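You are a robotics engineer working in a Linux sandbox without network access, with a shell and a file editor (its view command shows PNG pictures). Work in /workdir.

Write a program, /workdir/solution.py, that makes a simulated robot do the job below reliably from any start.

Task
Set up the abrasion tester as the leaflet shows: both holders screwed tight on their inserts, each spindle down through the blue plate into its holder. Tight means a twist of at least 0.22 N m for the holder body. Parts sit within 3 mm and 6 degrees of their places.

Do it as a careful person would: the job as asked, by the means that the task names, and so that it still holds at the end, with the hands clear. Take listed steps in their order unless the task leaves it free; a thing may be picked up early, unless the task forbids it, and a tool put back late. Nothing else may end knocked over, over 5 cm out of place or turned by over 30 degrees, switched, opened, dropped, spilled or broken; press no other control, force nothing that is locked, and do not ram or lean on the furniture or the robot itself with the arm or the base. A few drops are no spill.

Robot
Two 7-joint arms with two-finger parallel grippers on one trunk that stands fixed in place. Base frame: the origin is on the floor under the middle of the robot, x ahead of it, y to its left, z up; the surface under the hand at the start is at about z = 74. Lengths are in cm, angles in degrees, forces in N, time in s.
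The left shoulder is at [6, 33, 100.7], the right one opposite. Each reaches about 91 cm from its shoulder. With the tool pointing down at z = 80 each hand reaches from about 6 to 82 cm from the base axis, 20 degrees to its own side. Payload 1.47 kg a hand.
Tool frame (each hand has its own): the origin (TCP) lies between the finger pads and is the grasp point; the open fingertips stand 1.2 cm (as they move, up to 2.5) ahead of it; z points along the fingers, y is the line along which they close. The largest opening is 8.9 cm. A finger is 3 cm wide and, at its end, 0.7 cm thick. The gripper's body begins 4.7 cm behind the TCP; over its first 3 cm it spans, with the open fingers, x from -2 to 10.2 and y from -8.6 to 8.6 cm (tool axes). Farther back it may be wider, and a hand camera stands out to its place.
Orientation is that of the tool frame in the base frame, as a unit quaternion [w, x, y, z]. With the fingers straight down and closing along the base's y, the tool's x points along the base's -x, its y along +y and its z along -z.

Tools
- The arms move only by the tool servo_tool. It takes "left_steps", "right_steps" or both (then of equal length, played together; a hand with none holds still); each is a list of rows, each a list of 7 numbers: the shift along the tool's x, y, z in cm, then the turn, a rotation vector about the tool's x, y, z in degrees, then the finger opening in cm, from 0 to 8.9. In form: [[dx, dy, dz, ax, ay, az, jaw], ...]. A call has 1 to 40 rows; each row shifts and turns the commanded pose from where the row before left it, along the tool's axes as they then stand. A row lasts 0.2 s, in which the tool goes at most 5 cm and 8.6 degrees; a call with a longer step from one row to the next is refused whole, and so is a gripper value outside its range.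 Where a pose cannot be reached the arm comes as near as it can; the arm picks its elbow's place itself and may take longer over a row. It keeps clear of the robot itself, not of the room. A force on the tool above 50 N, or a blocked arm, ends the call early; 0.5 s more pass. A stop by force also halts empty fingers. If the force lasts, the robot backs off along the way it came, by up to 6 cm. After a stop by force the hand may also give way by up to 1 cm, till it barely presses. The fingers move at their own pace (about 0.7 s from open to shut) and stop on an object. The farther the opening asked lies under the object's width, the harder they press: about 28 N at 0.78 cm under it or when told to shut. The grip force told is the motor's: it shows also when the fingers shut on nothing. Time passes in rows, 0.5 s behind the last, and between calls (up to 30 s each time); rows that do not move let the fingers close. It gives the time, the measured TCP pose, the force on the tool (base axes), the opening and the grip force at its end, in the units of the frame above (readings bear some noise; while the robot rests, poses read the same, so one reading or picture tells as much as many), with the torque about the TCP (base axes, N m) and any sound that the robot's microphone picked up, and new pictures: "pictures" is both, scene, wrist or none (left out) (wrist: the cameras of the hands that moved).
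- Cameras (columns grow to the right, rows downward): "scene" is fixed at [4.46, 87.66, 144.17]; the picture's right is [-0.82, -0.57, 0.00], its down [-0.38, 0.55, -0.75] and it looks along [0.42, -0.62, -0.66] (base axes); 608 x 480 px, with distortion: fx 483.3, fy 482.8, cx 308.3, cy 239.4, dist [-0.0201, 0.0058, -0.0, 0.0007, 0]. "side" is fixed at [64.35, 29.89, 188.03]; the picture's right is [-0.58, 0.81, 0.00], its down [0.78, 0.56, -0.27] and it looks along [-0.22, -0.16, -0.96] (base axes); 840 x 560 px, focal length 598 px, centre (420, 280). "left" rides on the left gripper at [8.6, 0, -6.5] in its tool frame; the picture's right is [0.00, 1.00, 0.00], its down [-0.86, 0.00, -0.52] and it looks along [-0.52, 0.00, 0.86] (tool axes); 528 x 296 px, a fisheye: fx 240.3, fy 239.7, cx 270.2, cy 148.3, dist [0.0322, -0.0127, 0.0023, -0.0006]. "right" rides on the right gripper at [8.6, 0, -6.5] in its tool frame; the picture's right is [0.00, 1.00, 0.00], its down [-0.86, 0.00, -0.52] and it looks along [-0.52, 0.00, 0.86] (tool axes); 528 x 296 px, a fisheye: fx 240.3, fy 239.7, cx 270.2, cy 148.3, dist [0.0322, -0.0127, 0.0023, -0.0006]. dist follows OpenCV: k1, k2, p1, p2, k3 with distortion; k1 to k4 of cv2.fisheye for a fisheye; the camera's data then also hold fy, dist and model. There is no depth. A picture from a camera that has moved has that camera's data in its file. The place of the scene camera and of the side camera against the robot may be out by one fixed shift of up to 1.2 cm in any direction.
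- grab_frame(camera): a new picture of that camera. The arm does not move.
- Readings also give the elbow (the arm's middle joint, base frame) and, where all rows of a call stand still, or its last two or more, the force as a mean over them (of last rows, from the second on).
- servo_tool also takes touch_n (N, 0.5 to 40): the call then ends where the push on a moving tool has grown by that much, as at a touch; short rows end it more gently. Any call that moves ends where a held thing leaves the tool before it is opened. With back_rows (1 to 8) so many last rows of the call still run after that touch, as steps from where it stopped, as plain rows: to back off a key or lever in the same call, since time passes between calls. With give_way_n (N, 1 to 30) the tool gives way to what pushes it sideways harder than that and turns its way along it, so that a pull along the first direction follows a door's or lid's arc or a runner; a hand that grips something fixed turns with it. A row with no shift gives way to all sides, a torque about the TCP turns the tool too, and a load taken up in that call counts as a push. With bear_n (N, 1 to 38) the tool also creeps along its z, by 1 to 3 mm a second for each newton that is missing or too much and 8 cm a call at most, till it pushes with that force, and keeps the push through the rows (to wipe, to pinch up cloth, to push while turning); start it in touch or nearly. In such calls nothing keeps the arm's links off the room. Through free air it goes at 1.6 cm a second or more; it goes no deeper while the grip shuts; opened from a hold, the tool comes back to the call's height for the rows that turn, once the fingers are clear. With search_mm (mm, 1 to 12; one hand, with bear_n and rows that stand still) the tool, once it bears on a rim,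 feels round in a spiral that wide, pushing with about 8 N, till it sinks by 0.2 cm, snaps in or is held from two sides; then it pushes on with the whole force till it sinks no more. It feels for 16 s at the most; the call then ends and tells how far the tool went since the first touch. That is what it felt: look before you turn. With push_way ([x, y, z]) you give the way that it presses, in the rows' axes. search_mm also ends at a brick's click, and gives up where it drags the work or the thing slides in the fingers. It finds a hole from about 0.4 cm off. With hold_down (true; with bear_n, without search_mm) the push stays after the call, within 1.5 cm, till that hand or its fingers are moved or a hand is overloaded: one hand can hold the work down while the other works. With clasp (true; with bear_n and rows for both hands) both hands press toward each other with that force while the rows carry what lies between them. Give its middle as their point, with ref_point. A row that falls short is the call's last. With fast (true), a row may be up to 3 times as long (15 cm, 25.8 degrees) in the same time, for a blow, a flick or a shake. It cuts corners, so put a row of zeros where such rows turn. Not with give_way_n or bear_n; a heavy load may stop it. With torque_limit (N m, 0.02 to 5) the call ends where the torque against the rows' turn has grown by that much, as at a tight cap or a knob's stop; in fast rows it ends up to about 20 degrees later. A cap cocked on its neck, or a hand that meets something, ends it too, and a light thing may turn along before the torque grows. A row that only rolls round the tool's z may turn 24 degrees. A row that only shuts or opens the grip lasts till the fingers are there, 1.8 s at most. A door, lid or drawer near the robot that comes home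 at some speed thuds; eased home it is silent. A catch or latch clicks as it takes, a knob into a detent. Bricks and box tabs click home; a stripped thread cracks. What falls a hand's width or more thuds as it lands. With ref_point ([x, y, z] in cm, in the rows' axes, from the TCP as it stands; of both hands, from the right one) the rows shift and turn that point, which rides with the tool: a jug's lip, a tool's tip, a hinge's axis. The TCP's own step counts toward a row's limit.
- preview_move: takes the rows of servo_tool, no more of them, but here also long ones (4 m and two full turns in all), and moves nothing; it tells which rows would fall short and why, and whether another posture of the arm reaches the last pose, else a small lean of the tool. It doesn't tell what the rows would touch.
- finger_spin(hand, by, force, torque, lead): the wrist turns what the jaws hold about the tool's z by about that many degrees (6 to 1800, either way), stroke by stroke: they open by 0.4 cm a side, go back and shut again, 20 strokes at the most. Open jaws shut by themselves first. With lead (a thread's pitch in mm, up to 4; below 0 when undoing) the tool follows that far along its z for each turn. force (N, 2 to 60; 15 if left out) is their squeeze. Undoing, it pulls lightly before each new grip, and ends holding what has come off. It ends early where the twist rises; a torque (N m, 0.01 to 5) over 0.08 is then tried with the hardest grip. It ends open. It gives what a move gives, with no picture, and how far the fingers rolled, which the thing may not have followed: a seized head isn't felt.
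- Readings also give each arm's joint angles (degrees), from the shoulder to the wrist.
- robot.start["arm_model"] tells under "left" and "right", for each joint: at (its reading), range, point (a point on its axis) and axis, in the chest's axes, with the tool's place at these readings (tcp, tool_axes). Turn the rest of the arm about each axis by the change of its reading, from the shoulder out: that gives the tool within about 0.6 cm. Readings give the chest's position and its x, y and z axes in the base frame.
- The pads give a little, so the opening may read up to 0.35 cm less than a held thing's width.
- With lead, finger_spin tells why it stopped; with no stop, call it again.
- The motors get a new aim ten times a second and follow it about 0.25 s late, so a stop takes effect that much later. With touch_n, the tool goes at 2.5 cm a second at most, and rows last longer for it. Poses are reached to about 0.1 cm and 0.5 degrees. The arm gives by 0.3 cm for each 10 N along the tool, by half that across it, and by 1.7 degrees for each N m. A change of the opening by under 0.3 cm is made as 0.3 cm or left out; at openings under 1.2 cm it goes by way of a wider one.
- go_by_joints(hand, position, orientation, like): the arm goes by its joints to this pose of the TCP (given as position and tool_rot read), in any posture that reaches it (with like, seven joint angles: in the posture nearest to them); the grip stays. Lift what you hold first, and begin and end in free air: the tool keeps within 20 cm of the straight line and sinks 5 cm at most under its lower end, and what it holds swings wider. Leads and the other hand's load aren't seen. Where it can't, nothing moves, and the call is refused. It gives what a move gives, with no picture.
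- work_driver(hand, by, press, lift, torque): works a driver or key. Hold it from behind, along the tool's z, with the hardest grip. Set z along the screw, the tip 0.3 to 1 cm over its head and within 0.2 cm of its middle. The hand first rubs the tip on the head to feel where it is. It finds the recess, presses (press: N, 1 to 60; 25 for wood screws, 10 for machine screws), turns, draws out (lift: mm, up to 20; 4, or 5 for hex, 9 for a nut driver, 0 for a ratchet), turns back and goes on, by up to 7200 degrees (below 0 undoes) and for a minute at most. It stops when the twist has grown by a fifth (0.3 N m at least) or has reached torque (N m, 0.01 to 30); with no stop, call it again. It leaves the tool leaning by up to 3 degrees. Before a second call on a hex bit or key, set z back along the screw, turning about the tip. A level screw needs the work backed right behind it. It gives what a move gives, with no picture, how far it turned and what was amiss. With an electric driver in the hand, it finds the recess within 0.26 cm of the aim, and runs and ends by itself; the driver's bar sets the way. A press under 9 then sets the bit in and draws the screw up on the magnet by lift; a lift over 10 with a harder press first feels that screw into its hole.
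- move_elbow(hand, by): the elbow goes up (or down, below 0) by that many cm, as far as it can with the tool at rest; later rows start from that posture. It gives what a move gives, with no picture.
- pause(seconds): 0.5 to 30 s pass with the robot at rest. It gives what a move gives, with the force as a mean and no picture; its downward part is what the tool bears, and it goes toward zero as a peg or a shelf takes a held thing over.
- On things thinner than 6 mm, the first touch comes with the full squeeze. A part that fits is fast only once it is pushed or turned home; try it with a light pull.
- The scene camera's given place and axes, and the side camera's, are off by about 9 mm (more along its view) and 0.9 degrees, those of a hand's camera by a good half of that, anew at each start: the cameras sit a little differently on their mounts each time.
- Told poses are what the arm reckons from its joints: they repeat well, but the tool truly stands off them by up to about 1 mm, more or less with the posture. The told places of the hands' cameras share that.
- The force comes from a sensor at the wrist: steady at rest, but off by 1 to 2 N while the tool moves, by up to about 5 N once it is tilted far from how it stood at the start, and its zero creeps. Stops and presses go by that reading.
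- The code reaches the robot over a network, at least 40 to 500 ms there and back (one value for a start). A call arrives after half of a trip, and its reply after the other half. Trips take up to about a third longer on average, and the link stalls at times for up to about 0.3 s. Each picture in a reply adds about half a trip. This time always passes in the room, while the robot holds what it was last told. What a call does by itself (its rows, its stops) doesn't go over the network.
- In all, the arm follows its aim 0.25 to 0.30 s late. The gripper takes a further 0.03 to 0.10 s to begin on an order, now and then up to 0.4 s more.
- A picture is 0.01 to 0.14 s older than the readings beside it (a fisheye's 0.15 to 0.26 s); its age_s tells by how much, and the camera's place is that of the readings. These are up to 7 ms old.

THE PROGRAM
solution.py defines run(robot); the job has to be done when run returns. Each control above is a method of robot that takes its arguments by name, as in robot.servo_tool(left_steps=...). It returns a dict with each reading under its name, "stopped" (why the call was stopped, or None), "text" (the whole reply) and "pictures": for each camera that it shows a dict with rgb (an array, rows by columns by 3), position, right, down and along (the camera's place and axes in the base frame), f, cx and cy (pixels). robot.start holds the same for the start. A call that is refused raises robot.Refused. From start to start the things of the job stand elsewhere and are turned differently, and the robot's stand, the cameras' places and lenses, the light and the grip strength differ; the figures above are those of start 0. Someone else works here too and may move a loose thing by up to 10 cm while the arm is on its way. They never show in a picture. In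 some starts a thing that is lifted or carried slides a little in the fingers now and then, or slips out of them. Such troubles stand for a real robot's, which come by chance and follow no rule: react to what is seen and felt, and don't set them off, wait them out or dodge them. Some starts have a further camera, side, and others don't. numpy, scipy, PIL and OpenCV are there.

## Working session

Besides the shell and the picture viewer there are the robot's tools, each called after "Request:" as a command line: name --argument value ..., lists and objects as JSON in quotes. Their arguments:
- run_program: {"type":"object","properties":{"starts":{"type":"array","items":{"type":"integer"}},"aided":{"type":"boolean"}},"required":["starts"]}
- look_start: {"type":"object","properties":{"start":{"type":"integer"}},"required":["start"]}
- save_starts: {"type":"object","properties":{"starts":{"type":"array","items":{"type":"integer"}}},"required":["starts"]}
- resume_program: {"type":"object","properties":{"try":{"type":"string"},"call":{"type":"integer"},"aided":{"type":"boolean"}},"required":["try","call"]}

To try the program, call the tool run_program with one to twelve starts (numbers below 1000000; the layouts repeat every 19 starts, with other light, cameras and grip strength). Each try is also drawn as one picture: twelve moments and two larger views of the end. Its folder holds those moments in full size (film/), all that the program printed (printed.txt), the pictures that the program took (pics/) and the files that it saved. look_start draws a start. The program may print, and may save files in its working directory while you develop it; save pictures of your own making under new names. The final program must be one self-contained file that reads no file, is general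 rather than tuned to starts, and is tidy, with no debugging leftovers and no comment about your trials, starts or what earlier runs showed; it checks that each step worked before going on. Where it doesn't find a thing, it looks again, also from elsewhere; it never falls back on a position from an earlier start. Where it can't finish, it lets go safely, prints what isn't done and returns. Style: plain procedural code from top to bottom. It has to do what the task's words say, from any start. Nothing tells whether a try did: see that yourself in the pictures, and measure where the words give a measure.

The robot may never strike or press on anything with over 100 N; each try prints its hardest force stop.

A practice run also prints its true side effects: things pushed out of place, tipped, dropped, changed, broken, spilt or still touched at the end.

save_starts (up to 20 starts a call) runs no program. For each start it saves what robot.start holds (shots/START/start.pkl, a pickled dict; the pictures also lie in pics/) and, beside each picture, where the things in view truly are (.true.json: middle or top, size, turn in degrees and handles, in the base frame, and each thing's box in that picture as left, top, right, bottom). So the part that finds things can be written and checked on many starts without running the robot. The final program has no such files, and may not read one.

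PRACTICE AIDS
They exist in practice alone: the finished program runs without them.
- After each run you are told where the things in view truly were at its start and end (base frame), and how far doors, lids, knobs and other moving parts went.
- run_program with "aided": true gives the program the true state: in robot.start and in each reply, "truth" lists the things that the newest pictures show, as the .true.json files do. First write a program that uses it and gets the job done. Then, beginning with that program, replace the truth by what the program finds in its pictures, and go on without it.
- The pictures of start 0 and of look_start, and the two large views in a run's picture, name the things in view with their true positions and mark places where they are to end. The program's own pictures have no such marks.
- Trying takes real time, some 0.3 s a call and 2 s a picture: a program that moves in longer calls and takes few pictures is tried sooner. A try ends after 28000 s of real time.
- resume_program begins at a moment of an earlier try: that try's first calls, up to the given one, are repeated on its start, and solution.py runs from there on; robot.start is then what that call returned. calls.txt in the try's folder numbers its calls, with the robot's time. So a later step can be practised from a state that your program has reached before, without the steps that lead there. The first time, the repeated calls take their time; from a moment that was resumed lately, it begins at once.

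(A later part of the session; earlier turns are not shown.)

Request:
run_program --starts '[144,145,146,147,148,149,150,5017,48211,260934,511873,907412]'

```text
start 144: the program ran to its end; ended at 1275 s after 627 calls; force stops 0; side effects: none; picture: runs/047_start144/film.png
truly, at the start (base frame, cm): abrasion tester base middle [43.5, 23.2, 79.4], turned -93.0 degrees; guide plate middle [57.3, 60.2, 75.6], turned -58.0 degrees; steel ball middle [57.7, 7.9, 74.9], turned 43.0 degrees; steel ball middle [48.7, 3.0, 74.9], turned 145.0 degrees; steel ball middle [33.9, 3.3, 74.9], turned -37.0 degrees; clamp ring middle [33.7, 50.1, 74.7], turned -92.0 degrees; specimen cup middle [27.6, 14.4, 74.7], turned 62.0 degrees; pressing insert middle [27.6, -7.5, 74.9], turned 92.0 degrees; spindle middle [58.5, -13.2, 79.4], turned -90.0 degrees; loading weight middle [48.2, -4.7, 75.3], turned 14.0 degrees; clamp ring middle [32.7, 70.7, 74.7], turned 10.0 degrees; specimen cup middle [32.2, -27.3, 74.7], turned -2.0 degrees; pressing insert middle [36.9, -3.4, 74.9], turned -96.0 degrees; spindle middle [58.5, -17.8, 79.4], turned -90.0 degrees; loading weight middle [50.4, -21.5, 75.3], turned -22.0 degrees; holder body middle [35.5, -17.2, 75.6], turned -150.0 degrees
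truly, at the end (base frame, cm): abrasion tester base middle [43.5, 23.2, 79.4], turned -93.0 degrees; guide plate middle [44.5, 23.0, 85.2], turned -93.0 degrees; steel ball middle [49.9, 34.0, 82.6], turned 72.0 degrees; steel ball middle [39.5, 23.4, 82.6], turned -153.0 degrees; steel ball middle [48.7, 11.7, 82.6], turned -31.0 degrees; clamp ring middle [41.9, 31.0, 78.1], turned -93.0 degrees; specimen cup middle [41.1, 15.4, 79.5], turned 39.0 degrees; pressing insert middle [41.1, 15.4, 80.0], turned 146.0 degrees; spindle middle [42.0, 31.0, 86.5], turned -10.0 degrees; loading weight middle [42.0, 31.0, 89.2], turned 54.0 degrees; clamp ring middle [41.1, 15.5, 78.1], turned -69.0 degrees; specimen cup middle [42.0, 31.0, 79.5], turned 152.0 degrees; pressing insert middle [42.0, 31.0, 80.0], turned 17.0 degrees; spindle middle [41.1, 15.4, 86.5], turned -100.0 degrees; loading weight middle [41.1, 15.5, 89.2], turned 17.0 degrees; holder body middle [42.0, 31.0, 81.2], turned -35.0 degrees

start 145: the program ran to its end; ended at 1581 s after 724 calls; force stops 0; side effects: none; picture: runs/047_start145/film.png
truly, at the start (base frame, cm): abrasion tester base middle [58.0, 27.0, 79.4], turned -90.0 degrees; guide plate middle [76.6, 57.3, 75.6], turned 0.0 degrees; steel ball middle [77.8, 13.5, 74.9], turned -126.0 degrees; steel ball middle [46.6, -5.5, 74.9], turned 162.0 degrees; steel ball middle [81.7, -11.1, 74.9], turned -37.0 degrees; clamp ring middle [54.0, 55.5, 74.7], turned -84.0 degrees; specimen cup middle [46.0, 4.9, 74.7], turned 83.0 degrees; pressing insert middle [51.7, -2.6, 74.9], turned -13.0 degrees; spindle middle [74.7, -6.5, 79.4], turned -92.0 degrees; loading weight middle [63.3, 2.8, 75.3], turned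 -25.0 degrees; clamp ring middle [55.6, 75.6, 74.7], turned 126.0 degrees; specimen cup middle [73.0, 25.3, 74.7], turned 44.0 degrees; pressing insert middle [43.8, 11.9, 74.9], turned -158.0 degrees; spindle middle [74.6, -11.1, 79.4], turned -92.0 degrees; loading weight middle [66.0, -7.5, 75.3], turned -100.0 degrees; holder body middle [64.9, -21.3, 75.6], turned -13.0 degrees
truly, at the end (base frame, cm): abrasion tester base middle [58.0, 27.0, 79.4], turned -90.0 degrees; guide plate middle [58.9, 26.9, 85.2], turned -89.0 degrees; steel ball middle [54.0, 26.9, 82.6], turned -126.0 degrees; steel ball middle [63.6, 38.2, 82.6], turned -148.0 degrees; steel ball middle [63.7, 15.7, 82.6], turned -68.0 degrees; clamp ring middle [56.0, 34.9, 78.1], turned -104.0 degrees; specimen cup middle [56.0, 34.8, 79.5], turned -149.0 degrees; pressing insert middle [55.9, 34.8, 80.0], turned 57.0 degrees; spindle middle [55.9, 34.7, 86.5], turned -63.0 degrees; loading weight middle [55.9, 34.8, 89.2], turned 5.0 degrees; clamp ring middle [56.0, 19.1, 78.1], turned 67.0 degrees; specimen cup middle [56.1, 19.1, 79.5], turned 55.0 degrees; pressing insert middle [56.1, 19.1, 80.0], turned -128.0 degrees; spindle middle [56.1, 19.1, 86.5], turned -61.0 degrees; loading weight middle [56.0, 19.2, 89.2], turned -91.0 degrees; holder body middle [56.1, 19.1, 81.2], turned 55.0 degrees
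Looking again because the ring is not where it was.
Looking again because the grip on the ball missed.

start 146: the program ran to its end; ended at 1271 s after 633 calls; force stops 0; side effects: none; picture: runs/047_start146/film.png
truly, at the start (base frame, cm): abrasion tester base middle [45.2, 28.2, 79.4], turned -10.0 degrees; guide plate middle [62.9, 60.3, 75.6], turned 5.0 degrees; steel ball middle [74.9, -4.6, 74.9], turned -139.0 degrees; steel ball middle [66.3, 0.3, 74.9], turned 32.0 degrees; steel ball middle [27.2, -6.6, 74.9], turned 101.0 degrees; clamp ring middle [34.2, 55.2, 74.7], turned 82.0 degrees; specimen cup middle [33.4, 8.1, 74.7], turned -146.0 degrees; pressing insert middle [36.6, -0.7, 74.9], turned -107.0 degrees; spindle middle [58.5, -8.2, 79.4], turned -90.0 degrees; loading weight middle [49.7, 7.7, 75.3], turned 38.0 degrees; clamp ring middle [39.6, 74.3, 74.7], turned 13.0 degrees; specimen cup middle [36.5, -7.6, 74.7], turned 171.0 degrees; pressing insert middle [43.0, -1.0, 74.9], turned -169.0 degrees; spindle middle [58.5, -12.8, 79.4], turned -90.0 degrees; loading weight middle [46.9, -21.8, 75.3], turned 75.0 degrees; holder body middle [35.5, -19.4, 75.6], turned 169.0 degrees
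truly, at the end (base frame, cm): abrasion tester base middle [45.2, 28.2, 79.4], turned -10.0 degrees; guide plate middle [45.4, 29.1, 85.2], turned -9.0 degrees; steel ball middle [44.6, 24.4, 82.6], turned -99.0 degrees; steel ball middle [35.2, 35.7, 82.6], turned -7.0 degrees; steel ball middle [57.1, 32.0, 82.6], turned 156.0 degrees; clamp ring middle [52.6, 25.0, 78.1], turned 32.0 degrees; specimen cup middle [52.6, 25.0, 79.5], turned 1.0 degrees; pressing insert middle [37.2, 27.6, 80.0], turned -17.0 degrees; spindle middle [37.2, 27.5, 86.5], turned -40.0 degrees; loading weight middle [37.2, 27.5, 89.2], turned 58.0 degrees; clamp ring middle [37.2, 27.5, 78.1], turned -8.0 degrees; specimen cup middle [37.2, 27.5, 79.5], turned -158.0 degrees; pressing insert middle [52.6, 25.0, 80.0], turned -74.0 degrees; spindle middle [52.7, 25.0, 86.5], turned -60.0 degrees; loading weight middle [52.6, 25.0, 89.2], turned 115.0 degrees; holder body middle [52.6, 25.0, 81.2], turned -87.0 degrees

start 147: the program ran to its end; ended at 1338 s after 671 calls; force stops 0; side effects: none; picture: runs/047_start147/film.png
truly, at the start (base frame, cm): abrasion tester base middle [47.2, 14.3, 79.4], turned -4.0 degrees; guide plate middle [65.8, 50.4, 75.6], turned 80.0 degrees; steel ball middle [56.4, -23.3, 74.9], turned 100.0 degrees; steel ball middle [34.6, -10.2, 74.9], turned 12.0 degrees; steel ball middle [51.0, -5.7, 74.9], turned 146.0 degrees; clamp ring middle [39.9, 34.9, 74.7], turned -92.0 degrees; specimen cup middle [34.0, -34.4, 74.7], turned 39.0 degrees; pressing insert middle [42.0, -37.2, 74.9], turned -156.0 degrees; spindle middle [63.5, -24.5, 79.4], turned -93.0 degrees; loading weight middle [60.3, -2.9, 75.3], turned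 4.0 degrees; clamp ring middle [46.6, 55.9, 74.7], turned 157.0 degrees; specimen cup middle [44.4, -5.8, 74.7], turned -180.0 degrees; pressing insert middle [41.6, -17.7, 74.9], turned -177.0 degrees; spindle middle [63.3, -29.1, 79.4], turned -93.0 degrees; loading weight middle [50.3, -25.9, 75.3], turned -8.0 degrees; holder body middle [41.1, -26.3, 75.6], turned 65.0 degrees
truly, at the end (base frame, cm): abrasion tester base middle [47.2, 14.3, 79.4], turned -4.0 degrees; guide plate middle [47.3, 15.2, 85.2], turned -4.0 degrees; steel ball middle [36.5, 20.8, 82.6], turned 130.0 degrees; steel ball middle [58.7, 19.3, 82.6], turned 62.0 degrees; steel ball middle [46.9, 10.4, 82.6], turned 158.0 degrees; clamp ring middle [39.3, 12.9, 78.1], turned 178.0 degrees; specimen cup middle [39.3, 12.9, 79.5], turned -151.0 degrees; pressing insert middle [39.3, 12.8, 80.0], turned -36.0 degrees; spindle middle [39.2, 12.8, 86.5], turned -103.0 degrees; loading weight middle [54.9, 11.7, 89.2], turned 34.0 degrees; clamp ring middle [54.8, 11.7, 78.1], turned 108.0 degrees; specimen cup middle [54.9, 11.8, 79.5], turned -31.0 degrees; pressing insert middle [54.9, 11.8, 80.0], turned -98.0 degrees; spindle middle [54.9, 11.7, 86.5], turned -53.0 degrees; loading weight middle [39.3, 12.8, 89.2], turned 33.0 degrees; holder body middle [39.3, 12.9, 81.2], turned 158.0 degrees
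Looking again because the ring is not where it was.

start 148: the program ran to its end; ended at 1461 s after 687 calls; force stops 0; side effects: none; picture: runs/047_start148/film.png
truly, at the start (base frame, cm): abrasion tester base middle [40.5, 25.3, 79.4], turned 2.0 degrees; guide plate middle [60.5, 60.9, 75.6], turned -102.0 degrees; steel ball middle [44.3, 11.6, 74.9], turned -175.0 degrees; steel ball middle [59.6, 18.3, 74.9], turned 143.0 degrees; steel ball middle [32.5, 4.4, 74.9], turned 53.0 degrees; clamp ring middle [42.8, 44.0, 74.7], turned 78.0 degrees; specimen cup middle [24.8, 10.0, 74.7], turned 116.0 degrees; pressing insert middle [49.6, 9.4, 74.9], turned -124.0 degrees; spindle middle [56.1, -14.5, 79.4], turned -97.0 degrees; loading weight middle [38.3, 3.5, 75.3], turned 0.0 degrees; clamp ring middle [42.8, 63.0, 74.7], turned 178.0 degrees; specimen cup middle [42.2, -3.8, 74.7], turned 110.0 degrees; pressing insert middle [33.3, -4.5, 74.9], turned 8.0 degrees; spindle middle [55.5, -19.1, 79.4], turned -97.0 degrees; loading weight middle [45.9, -14.5, 75.3], turned -113.0 degrees; holder body middle [37.0, -12.0, 75.6], turned -178.0 degrees
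truly, at the end (base frame, cm): abrasion tester base middle [40.5, 25.3, 79.4], turned 2.0 degrees; guide plate middle [40.4, 26.2, 85.2], turned 1.0 degrees; steel ball middle [40.7, 21.2, 82.6], turned -114.0 degrees; steel ball middle [51.7, 31.3, 82.6], turned -57.0 degrees; steel ball middle [29.2, 30.8, 82.6], turned 133.0 degrees; clamp ring middle [32.8, 23.1, 78.1], turned 58.0 degrees; specimen cup middle [32.7, 23.2, 79.5], turned -145.0 degrees; pressing insert middle [48.5, 23.6, 80.0], turned -56.0 degrees; spindle middle [48.3, 23.6, 86.5], turned -67.0 degrees; loading weight middle [48.4, 23.6, 89.2], turned 30.0 degrees; clamp ring middle [48.4, 23.5, 78.1], turned 128.0 degrees; specimen cup middle [48.4, 23.5, 79.5], turned -80.0 degrees; pressing insert middle [32.6, 23.2, 80.0], turned 68.0 degrees; spindle middle [32.7, 23.2, 86.5], turned -87.0 degrees; loading weight middle [32.8, 23.2, 89.2], turned -83.0 degrees; holder body middle [32.7, 23.2, 81.2], turned -102.0 degrees

start 149: the program ran to its end; ended at 1834 s after 730 calls; force stops 0; side effects: none; picture: runs/047_start149/film.png
truly, at the start (base frame, cm): abrasion tester base middle [49.0, 17.6, 79.4], turned -90.0 degrees; guide plate middle [70.7, 55.4, 75.6], turned -40.0 degrees; steel ball middle [66.1, 0.9, 74.9], turned -47.0 degrees; steel ball middle [62.9, 19.6, 74.9], turned 120.0 degrees; steel ball middle [70.1, -8.7, 74.9], turned 60.0 degrees; clamp ring middle [43.0, 43.0, 74.7], turned -83.0 degrees; specimen cup middle [41.7, -9.8, 74.7], turned 169.0 degrees; pressing insert middle [34.1, -9.8, 74.9], turned -11.0 degrees; spindle middle [63.5, -18.2, 79.4], turned -90.0 degrees; loading weight middle [52.8, -12.7, 75.3], turned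 141.0 degrees; clamp ring middle [42.5, 61.2, 74.7], turned -148.0 degrees; specimen cup middle [33.9, 9.6, 74.7], turned 2.0 degrees; pressing insert middle [31.9, -21.0, 74.9], turned -157.0 degrees; spindle middle [63.5, -22.8, 79.4], turned -90.0 degrees; loading weight middle [39.7, -20.7, 75.3], turned -167.0 degrees; holder body middle [42.9, -34.1, 75.6], turned 79.0 degrees
truly, at the end (base frame, cm): abrasion tester base middle [49.0, 17.6, 79.4], turned -90.0 degrees; guide plate middle [49.9, 17.5, 85.2], turned -90.0 degrees; steel ball middle [54.7, 6.4, 82.6], turned -166.0 degrees; steel ball middle [45.0, 17.7, 82.6], turned 20.0 degrees; clamp ring middle [46.9, 25.3, 78.1], turned -103.0 degrees; specimen cup middle [47.0, 9.7, 79.5], turned -126.0 degrees; pressing insert middle [47.0, 25.4, 80.0], turned 71.0 degrees; spindle middle [47.0, 9.7, 86.5], turned -101.0 degrees; loading weight middle [47.1, 9.7, 89.2], turned 171.0 degrees; clamp ring middle [47.1, 9.7, 78.1], turned 143.0 degrees; specimen cup middle [47.0, 25.4, 79.5], turned 93.0 degrees; pressing insert middle [47.0, 9.8, 80.0], turned -85.0 degrees; spindle middle [46.9, 25.4, 86.5], turned -50.0 degrees; loading weight middle [47.0, 25.4, 89.2], turned -117.0 degrees; holder body middle [47.0, 9.7, 81.2], turned 164.0 degrees; holder body middle [47.0, 25.4, 81.2], turned -170.0 degrees
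Looking again because the body is not where it was.

start 150: the program ran to its end; ended at 1260 s after 644 calls; force stops 0; side effects: none; picture: runs/047_start150/film.png
truly, at the start (base frame, cm): abrasion tester base middle [47.7, 13.3, 79.4], turned -86.0 degrees; guide plate middle [70.8, 45.5, 75.6], turned 11.0 degrees; steel ball middle [46.2, -9.9, 74.9], turned 8.0 degrees; steel ball middle [65.3, -8.0, 75.5], turned 94.0 degrees; steel ball middle [59.1, -34.0, 74.9], turned 145.0 degrees; clamp ring middle [44.3, 38.2, 74.7], turned -91.0 degrees; specimen cup middle [52.9, -13.1, 74.7], turned 97.0 degrees; pressing insert middle [46.1, -36.2, 74.9], turned -40.0 degrees; spindle middle [63.7, -21.3, 79.4], turned -89.0 degrees; loading weight middle [44.5, -25.1, 75.3], turned -63.0 degrees; clamp ring middle [36.4, 59.8, 74.7], turned 130.0 degrees; specimen cup middle [35.5, -15.3, 74.7], turned 26.0 degrees; pressing insert middle [71.0, -33.8, 74.9], turned 36.0 degrees; spindle middle [63.8, -25.9, 79.4], turned -89.0 degrees; loading weight middle [63.9, 2.8, 75.3], turned 76.0 degrees; holder body middle [60.5, -40.6, 75.6], turned -135.0 degrees
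truly, at the end (base frame, cm): abrasion tester base middle [47.7, 13.3, 79.4], turned -86.0 degrees; guide plate middle [48.6, 13.3, 85.2], turned -86.0 degrees; steel ball middle [52.8, 24.8, 82.6], turned 50.0 degrees; steel ball middle [43.8, 13.2, 82.6], turned 50.0 degrees; steel ball middle [54.1, 2.4, 82.6], turned -157.0 degrees; clamp ring middle [45.2, 20.9, 78.1], turned -123.0 degrees; specimen cup middle [46.1, 5.4, 79.5], turned 73.0 degrees; pressing insert middle [46.1, 5.5, 80.0], turned 48.0 degrees; spindle middle [46.2, 5.4, 86.5], turned -111.0 degrees; loading weight middle [46.2, 5.4, 89.2], turned -33.0 degrees; clamp ring middle [46.3, 5.4, 78.1], turned 60.0 degrees; specimen cup middle [45.2, 20.9, 79.5], turned 150.0 degrees; pressing insert middle [45.1, 20.9, 80.0], turned 119.0 degrees; spindle middle [45.2, 21.0, 86.5], turned -51.0 degrees; loading weight middle [45.2, 20.9, 89.2], turned -163.0 degrees; holder body middle [45.2, 20.9, 81.2], turned -49.0 degrees

start 5017: the program ran to its end; ended at 1708 s after 744 calls; force stops 0; side effects: none; picture: runs/047_start5017/film.png
truly, at the start (base frame, cm): abrasion tester base middle [60.0, 26.9, 79.4], turned -179.0 degrees; guide plate middle [73.5, 58.9, 75.6], turned -21.0 degrees; steel ball middle [70.6, 7.0, 74.9], turned -56.0 degrees; steel ball middle [78.2, 10.3, 74.9], turned 122.0 degrees; steel ball middle [66.1, 3.4, 74.9], turned -36.0 degrees; clamp ring middle [49.7, 45.3, 74.7], turned -82.0 degrees; specimen cup middle [81.0, -16.9, 74.7], turned -177.0 degrees; pressing insert middle [55.3, 12.1, 74.9], turned -176.0 degrees; spindle middle [73.5, -13.2, 79.4], turned -90.0 degrees; loading weight middle [47.8, 10.7, 75.3], turned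 -120.0 degrees; clamp ring middle [45.9, 68.8, 74.7], turned -44.0 degrees; specimen cup middle [51.8, -17.5, 74.7], turned 154.0 degrees; pressing insert middle [71.4, -24.7, 74.9], turned -46.0 degrees; spindle middle [73.5, -17.8, 79.4], turned -90.0 degrees; loading weight middle [65.0, -14.0, 75.3], turned 173.0 degrees; holder body middle [45.7, -6.3, 75.6], turned 3.0 degrees
truly, at the end (base frame, cm): abrasion tester base middle [60.0, 26.9, 79.4], turned -179.0 degrees; guide plate middle [60.0, 26.1, 85.2], turned -179.0 degrees; steel ball middle [60.1, 30.9, 82.6], turned -39.0 degrees; steel ball middle [71.3, 21.5, 82.6], turned 112.0 degrees; steel ball middle [48.9, 21.0, 82.6], turned -16.0 degrees; clamp ring middle [52.2, 28.8, 78.1], turned -152.0 degrees; specimen cup middle [52.2, 28.8, 79.5], turned -68.0 degrees; pressing insert middle [67.7, 29.2, 80.0], turned -120.0 degrees; spindle middle [67.7, 29.1, 86.5], turned -55.0 degrees; loading weight middle [52.2, 28.8, 89.2], turned -70.0 degrees; clamp ring middle [67.8, 29.2, 78.1], turned -94.0 degrees; specimen cup middle [67.7, 29.1, 79.5], turned -179.0 degrees; pressing insert middle [52.2, 28.8, 80.0], turned 30.0 degrees; spindle middle [52.2, 28.8, 86.5], turned -144.0 degrees; loading weight middle [67.7, 29.1, 89.2], turned -157.0 degrees; holder body middle [67.7, 29.1, 81.2], turned 77.0 degrees
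Looking again because the ring slipped out.
Looking again because the spindle slipped out.

start 48211: the program ran to its end; ended at 1690 s after 835 calls; force stops 0; side effects: none; picture: runs/047_start48211/film.png
truly, at the start (base frame, cm): abrasion tester base middle [43.0, 12.0, 79.4], turned -90.0 degrees; guide plate middle [62.2, 48.9, 75.6], turned 179.0 degrees; steel ball middle [62.0, 8.2, 74.9], turned 44.0 degrees; steel ball middle [27.6, -17.0, 74.9], turned -174.0 degrees; steel ball middle [46.7, -20.9, 74.9], turned -89.0 degrees; clamp ring middle [35.1, 41.0, 74.7], turned 85.0 degrees; specimen cup middle [28.3, 22.7, 74.7], turned 94.0 degrees; pressing insert middle [28.6, 3.4, 74.9], turned -34.0 degrees; spindle middle [58.5, -23.2, 79.4], turned -90.0 degrees; loading weight middle [37.2, -9.9, 75.3], turned -66.0 degrees; clamp ring middle [37.3, 60.0, 74.7], turned 152.0 degrees; specimen cup middle [58.7, 0.2, 74.7], turned 129.0 degrees; pressing insert middle [40.4, -21.8, 74.9], turned 93.0 degrees; spindle middle [58.5, -27.8, 79.4], turned -90.0 degrees; loading weight middle [33.6, -17.9, 75.3], turned 170.0 degrees; holder body middle [48.1, -29.6, 75.6], turned -24.0 degrees
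truly, at the end (base frame, cm): abrasion tester base middle [43.0, 12.0, 79.4], turned -90.0 degrees; guide plate middle [43.9, 12.0, 85.2], turned -90.0 degrees; steel ball middle [48.6, 23.2, 82.6], turned 122.0 degrees; steel ball middle [39.0, 11.9, 82.6], turned -174.0 degrees; steel ball middle [48.7, 0.9, 82.6], turned -44.0 degrees; clamp ring middle [40.9, 4.2, 78.1], turned -176.0 degrees; specimen cup middle [41.1, 19.9, 79.5], turned 146.0 degrees; pressing insert middle [41.1, 19.8, 80.0], turned 29.0 degrees; spindle middle [40.9, 4.3, 86.5], turned -100.0 degrees; loading weight middle [41.0, 4.2, 89.2], turned 53.0 degrees; clamp ring middle [41.0, 19.9, 78.1], turned 91.0 degrees; specimen cup middle [40.9, 4.2, 79.5], turned 92.0 degrees; pressing insert middle [40.9, 4.2, 80.0], turned 157.0 degrees; spindle middle [41.0, 19.8, 86.5], turned -42.0 degrees; loading weight middle [41.1, 19.8, 89.2], turned -165.0 degrees; holder body middle [41.1, 19.9, 81.2], turned 83.0 degrees
Looking again because the ring slipped out.
Looking again because the weight slipped out.

start 260934: the program ran to its end; ended at 1521 s after 707 calls; force stops 0; side effects: none; picture: runs/047_start260934/film.png
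truly, at the start (base frame, cm): abrasion tester base middle [49.1, 12.0, 79.4], turned 175.0 degrees; guide plate middle [67.1, 49.2, 75.6], turned 160.0 degrees; steel ball middle [39.1, -6.2, 74.9], turned -117.0 degrees; steel ball middle [38.7, -11.4, 74.9], turned 83.0 degrees; steel ball middle [34.5, -18.7, 74.9], turned 108.0 degrees; clamp ring middle [43.5, 35.6, 74.7], turned -4.0 degrees; specimen cup middle [48.6, -19.7, 74.7], turned 39.0 degrees; pressing insert middle [49.2, -38.5, 74.9], turned -98.0 degrees; spindle middle [63.9, -16.9, 79.4], turned -98.0 degrees; loading weight middle [81.9, -18.6, 75.3], turned 139.0 degrees; clamp ring middle [38.9, 56.6, 74.7], turned -91.0 degrees; specimen cup middle [54.1, -5.2, 74.7], turned 137.0 degrees; pressing insert middle [35.6, -35.1, 74.9], turned 173.0 degrees; spindle middle [63.3, -21.5, 79.4], turned -98.0 degrees; loading weight middle [49.7, -28.5, 75.3], turned -117.0 degrees; holder body middle [36.4, -25.3, 75.6], turned 77.0 degrees
truly, at the end (base frame, cm): abrasion tester base middle [49.1, 12.0, 79.4], turned 175.0 degrees; guide plate middle [49.0, 11.1, 85.2], turned 175.0 degrees; steel ball middle [49.6, 16.0, 82.6], turned -87.0 degrees; steel ball middle [37.4, 7.4, 82.6], turned 104.0 degrees; steel ball middle [59.8, 5.3, 82.6], turned 138.0 degrees; clamp ring middle [57.1, 13.3, 78.1], turned -33.0 degrees; specimen cup middle [41.6, 14.7, 79.5], turned 120.0 degrees; pressing insert middle [57.0, 13.3, 80.0], turned 19.0 degrees; spindle middle [41.6, 14.8, 86.5], turned -95.0 degrees; loading weight middle [57.0, 13.3, 89.2], turned 159.0 degrees; clamp ring middle [41.6, 14.8, 78.1], turned -150.0 degrees; specimen cup middle [57.0, 13.3, 79.5], turned -175.0 degrees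; pressing insert middle [41.6, 14.6, 80.0], turned -87.0 degrees; spindle middle [57.0, 13.2, 86.5], turned -68.0 degrees; loading weight middle [41.5, 14.8, 89.2], turned -77.0 degrees; holder body middle [57.0, 13.3, 81.2], turned 175.0 degrees

start 511873: the program ran to its end; ended at 1324 s after 688 calls; force stops 0; side effects: none; picture: runs/047_start511873/film.png
truly, at the start (base frame, cm): abrasion tester base middle [45.2, 28.2, 79.4], turned -10.0 degrees; guide plate middle [62.9, 60.3, 75.6], turned 5.0 degrees; steel ball middle [74.9, -4.6, 74.9], turned -139.0 degrees; steel ball middle [66.3, 0.3, 74.9], turned 32.0 degrees; steel ball middle [27.2, -6.6, 74.9], turned 101.0 degrees; clamp ring middle [34.2, 55.2, 74.7], turned 82.0 degrees; specimen cup middle [33.4, 8.1, 74.7], turned -146.0 degrees; pressing insert middle [36.6, -0.7, 74.9], turned -107.0 degrees; spindle middle [58.5, -8.2, 79.4], turned -90.0 degrees; loading weight middle [49.7, 7.7, 75.3], turned 38.0 degrees; clamp ring middle [39.6, 74.3, 74.7], turned 13.0 degrees; specimen cup middle [36.5, -7.6, 74.7], turned 171.0 degrees; pressing insert middle [43.0, -1.0, 74.9], turned -169.0 degrees; spindle middle [58.5, -12.8, 79.4], turned -90.0 degrees; loading weight middle [46.9, -21.8, 75.3], turned 75.0 degrees; holder body middle [35.5, -19.4, 75.6], turned 169.0 degrees
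truly, at the end (base frame, cm): abrasion tester base middle [45.2, 28.2, 79.4], turned -10.0 degrees; guide plate middle [45.4, 29.1, 85.2], turned -10.0 degrees; steel ball middle [44.6, 24.3, 82.6], turned -99.0 degrees; steel ball middle [35.1, 35.6, 82.6], turned -8.0 degrees; steel ball middle [57.1, 32.0, 82.6], turned 163.0 degrees; clamp ring middle [52.5, 25.0, 78.1], turned 32.0 degrees; specimen cup middle [37.2, 27.5, 79.5], turned -126.0 degrees; pressing insert middle [52.6, 24.8, 80.0], turned -26.0 degrees; spindle middle [52.5, 24.9, 86.5], turned -59.0 degrees; loading weight middle [37.2, 27.6, 89.2], turned 58.0 degrees; clamp ring middle [37.1, 27.6, 78.1], turned 4.0 degrees; specimen cup middle [52.5, 24.9, 79.5], turned -57.0 degrees; pressing insert middle [37.1, 27.5, 80.0], turned -88.0 degrees; spindle middle [37.2, 27.5, 86.5], turned -140.0 degrees; loading weight middle [52.6, 24.9, 89.2], turned 115.0 degrees; holder body middle [52.5, 24.9, 81.2], turned -103.0 degrees

start 907412: the program ran to its end; ended at 1622 s after 731 calls; force stops 0; side effects: none; picture: runs/047_start907412/film.png
truly, at the start (base frame, cm): abrasion tester base middle [53.0, 17.0, 79.4], turned -90.0 degrees; guide plate middle [72.5, 58.5, 75.6], turned -157.0 degrees; steel ball middle [70.0, -4.3, 75.5], turned -98.0 degrees; steel ball middle [78.0, -23.8, 74.9], turned -131.0 degrees; steel ball middle [57.3, -25.4, 74.9], turned -166.0 degrees; clamp ring middle [44.4, 44.8, 74.7], turned -148.0 degrees; specimen cup middle [68.4, 21.1, 74.7], turned -43.0 degrees; pressing insert middle [38.5, 3.0, 74.9], turned 9.0 degrees; spindle middle [68.4, -14.0, 79.4], turned -89.0 degrees; loading weight middle [37.7, 15.5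, 75.3], turned -71.0 degrees; clamp ring middle [46.2, 63.7, 74.7], turned -4.0 degrees; specimen cup middle [65.5, -31.7, 74.7], turned 170.0 degrees; pressing insert middle [57.9, -8.6, 74.9], turned 130.0 degrees; spindle middle [68.4, -18.6, 79.4], turned -89.0 degrees; loading weight middle [55.5, -31.0, 75.3], turned -179.0 degrees; holder body middle [47.4, -29.5, 75.6], turned -46.0 degrees
truly, at the end (base frame, cm): abrasion tester base middle [53.0, 17.0, 79.4], turned -90.0 degrees; guide plate middle [53.9, 17.0, 85.2], turned -90.0 degrees; steel ball middle [58.7, 28.3, 82.6], turned -97.0 degrees; steel ball middle [49.1, 17.1, 82.6], turned -91.0 degrees; steel ball middle [58.7, 5.9, 82.6], turned -167.0 degrees; clamp ring middle [51.0, 9.1, 78.1], turned 172.0 degrees; specimen cup middle [51.1, 24.9, 79.5], turned -4.0 degrees; pressing insert middle [51.0, 24.9, 80.0], turned 51.0 degrees; spindle middle [51.0, 9.3, 86.5], turned -39.0 degrees; loading weight middle [51.0, 24.9, 89.2], turned 79.0 degrees; clamp ring middle [51.0, 24.7, 78.1], turned -45.0 degrees; specimen cup middle [51.0, 9.3, 79.5], turned -177.0 degrees; pressing insert middle [51.0, 9.2, 80.0], turned -178.0 degrees; spindle middle [51.1, 24.9, 86.5], turned -49.0 degrees; loading weight middle [51.0, 9.3, 89.2], turned -139.0 degrees; holder body middle [51.0, 9.3, 81.2], turned 29.0 degrees
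```

```bash
cd /workdir && cmp solution.py old/clean047.py && echo same && python3 -m py_compile solution.py && wc -l solution.py && grep -nE "open\(|truth|pickle|imwrite|\.save\(|np\.load|aided" solution.py; ls -d runs/047_*; for d in runs/047_*; do echo "== $d"; cat $d/printed.txt; done; ls runs/047_* | head -20; cat z12.py | head -60
```

```text
same
1687 solution.py
runs/047_start144
runs/047_start145
runs/047_start146
runs/047_start147
runs/047_start148
runs/047_start149
runs/047_start150
runs/047_start260934
runs/047_start48211
runs/047_start5017
runs/047_start511873
runs/047_start907412
== runs/047_start144
== runs/047_start145
Looking again because the ring is not where it was.
Looking again because the grip on the ball missed.
== runs/047_start146
== runs/047_start147
Looking again because the ring is not where it was.
== runs/047_start148
== runs/047_start149
Looking again because the body is not where it was.
== runs/047_start150
== runs/047_start260934
== runs/047_start48211
Looking again because the ring slipped out.
Looking again because the weight slipped out.
== runs/047_start5017
Looking again because the ring slipped out.
Looking again because the spindle slipped out.
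== runs/047_start511873
== runs/047_start907412
runs/047_start144:
calls.txt
film
film.png
pics
printed.txt
solution.py

runs/047_start145:
calls.txt
film
film.png
pics
printed.txt
solution.py

runs/047_start146:
calls.txt
film
film.png
import numpy as np
# base x,y,yaw | plate x,y | balls | parts on the discs (rings, cups, inserts, bodies, spindles, weights), from the run reports
D={132:((46.3,27.9,87),(45.4,27.8),[(50.2,27.6),(41.3,39.5),(40.0,17.0)],[(47.9,20.0),(47.9,19.9),(48.8,35.5),(48.7,35.5),(48.8,35.6),(47.8,19.9),(48.7,35.6)]),
133:((54.7,18.5,-176),(54.7,17.7),[(54.4,22.5),(66.2,13.6),(43.9,12.0)],[(46.8,20.0),(62.3,21.1),(46.7,19.9),(62.3,21.2),(62.4,21.2),(46.7,20.0),(62.4,21.1)]),
134:((60.0,26.9,-179),(60.0,26.0),[(60.0,30.9),(71.4,21.5),(49.0,21.0)],[(52.2,28.8),(52.1,28.8),(67.8,29.1)]),
135:((43.7,26.1,-90),(44.6,26.1),[(39.6,25.9),(49.3,37.3),(49.5,15.0)],[(41.6,33.8),(41.7,33.8),(41.7,18.1),(41.7,33.9),(41.8,18.3),(41.7,18.2)]),
136:((56.0,12.2,-88),(56.9,12.1),[(62.1,1.2),(61.2,23.6)],[(53.8,20.0),(53.7,19.8),(54.2,4.2),(53.7,19.9),(54.3,4.3),(54.2,4.3),(53.8,19.8)]),
137:((53.0,22.0,-90),(53.9,22.1),[(58.8,33.1),(49.1,22.0),(58.7,10.9)],[(51.1,29.8),(51.1,29.9),(51.0,14.2),(51.0,14.3),(51.0,29.9)]),
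138:((54.2,12.9,-87),(55.1,12.9),[(50.2,12.6),(60.5,1.9),(59.4,24.4)],[(51.8,20.5),(52.7,4.9),(51.7,20.5),(51.7,20.4),(52.7,4.8),(52.8,5.0)]),
139:((45.1,23.0,-85),(46.1,23.0),[(50.1,34.6),(41.1,22.8),(51.7,12.2)],[(42.5,30.7),(43.8,15.0),(42.6,30.5),(43.8,15.1),(43.7,15.1),(42.6,30.6),(42.5,30.6)]),
140:((49.1,12.0,175),(49.1,11.2),[(49.6,16.0),(37.5,7.4),(59.7,5.2)],[(57.1,13.2),(41.5,14.7),(57.1,13.3),(41.5,14.8),(57.1,13.4),(41.6,14.7)]),
141:((43.0,12.0,-90),(43.9,12.0),[(48.8,23.2),(39.0,12.0),(48.8,0.9)],[(41.1,4.2),(41.1,19.8),(41.0,19.8),(41.0,4.2),(41.0,19.9),(41.1,19.9)]),
142:((36.3,26.7,-88),(37.2,26.7),[(42.4,15.8),(32.2,26.6)],[(34.1,34.4),(34.5,18.8),(34.0,34.4),(34.6,18.8)]),
143:((53.0,17.0,-90),(54.0,17.0),[(58.6,28.2),(49.1,16.9),(58.7,5.7)],[(51.0,9.1),(51.1,24.8),(51.0,24.7),(51.0,24.8),(51.0,9.2)])}
for k,(b,p,balls,parts) in D.items():
    c,s=np.cos(np.radians(b[2])),np.sin(np.radians(b[2])); R=np.array([[c,-s],[s,c]])
    off=lambda q,spots:min(np.linalg.norm(R@np.array(d)+b[:2]-q) for d in spots)
    print(k,'plate %.2f'%off(p,[(0,.9)]),'balls %.2f'%max(off(q,[(11.2,5.7),(-11.2,5.7),(0,-4)]) for q in balls),'on discs %.2f'%max(off(q,[(7.8,-2),(-7.8,-2)]) for q in parts))
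```

View /workdir/runs/047_start5017/film.png

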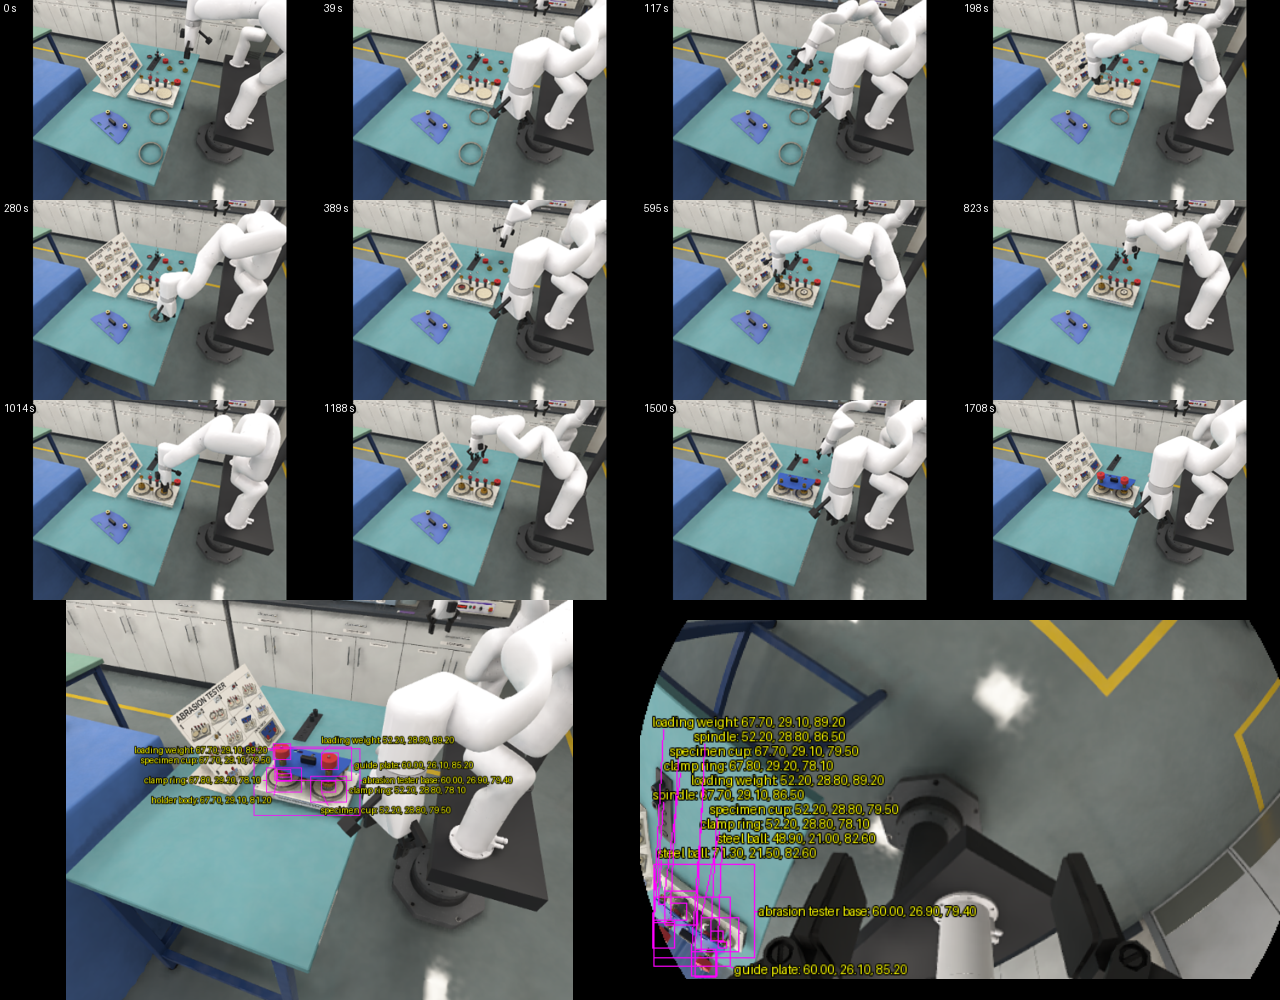

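View /workdir/runs/047_start48211/film.png

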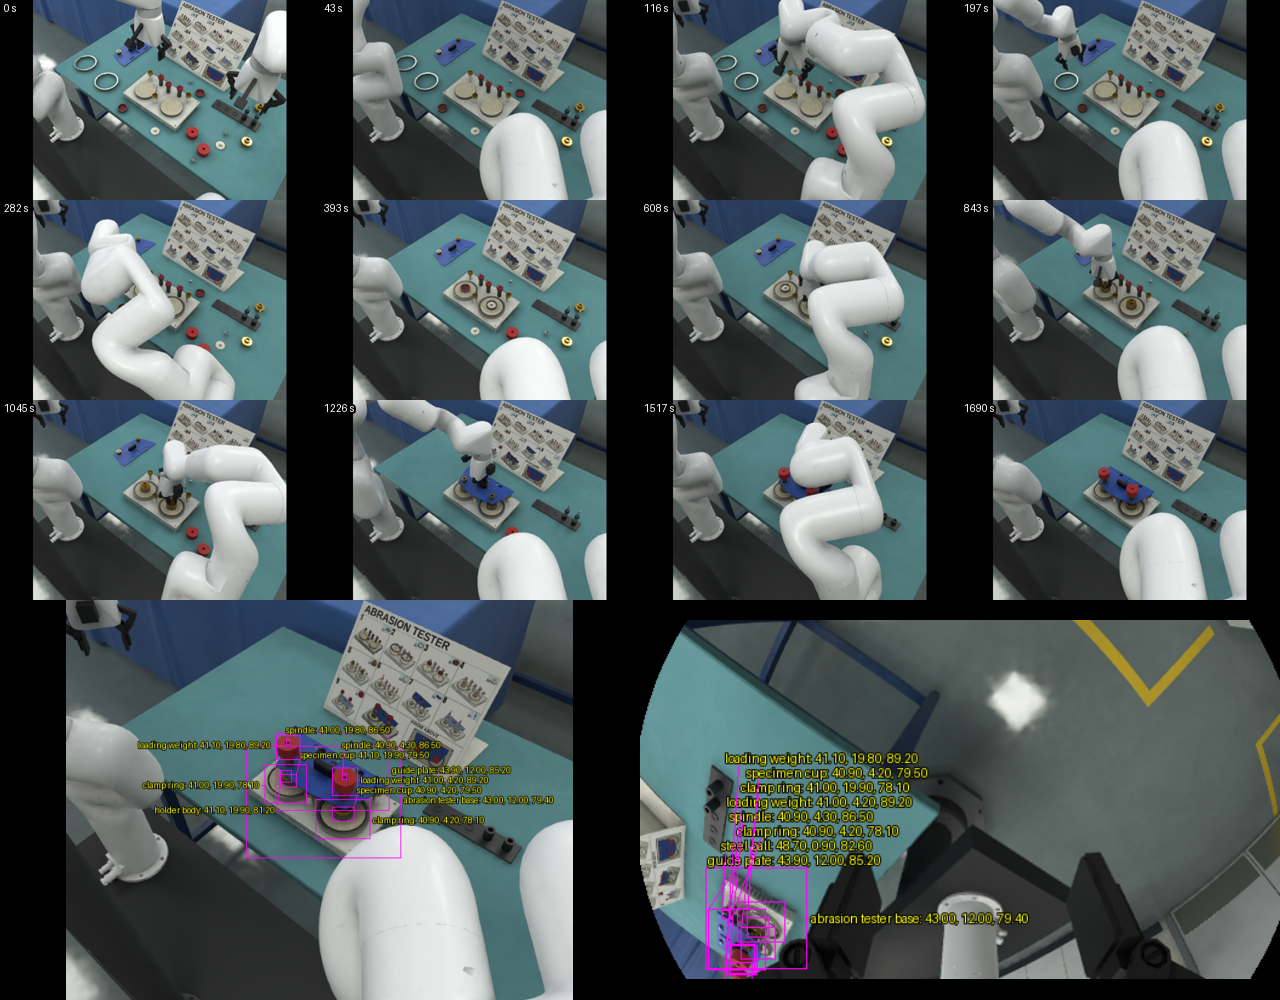

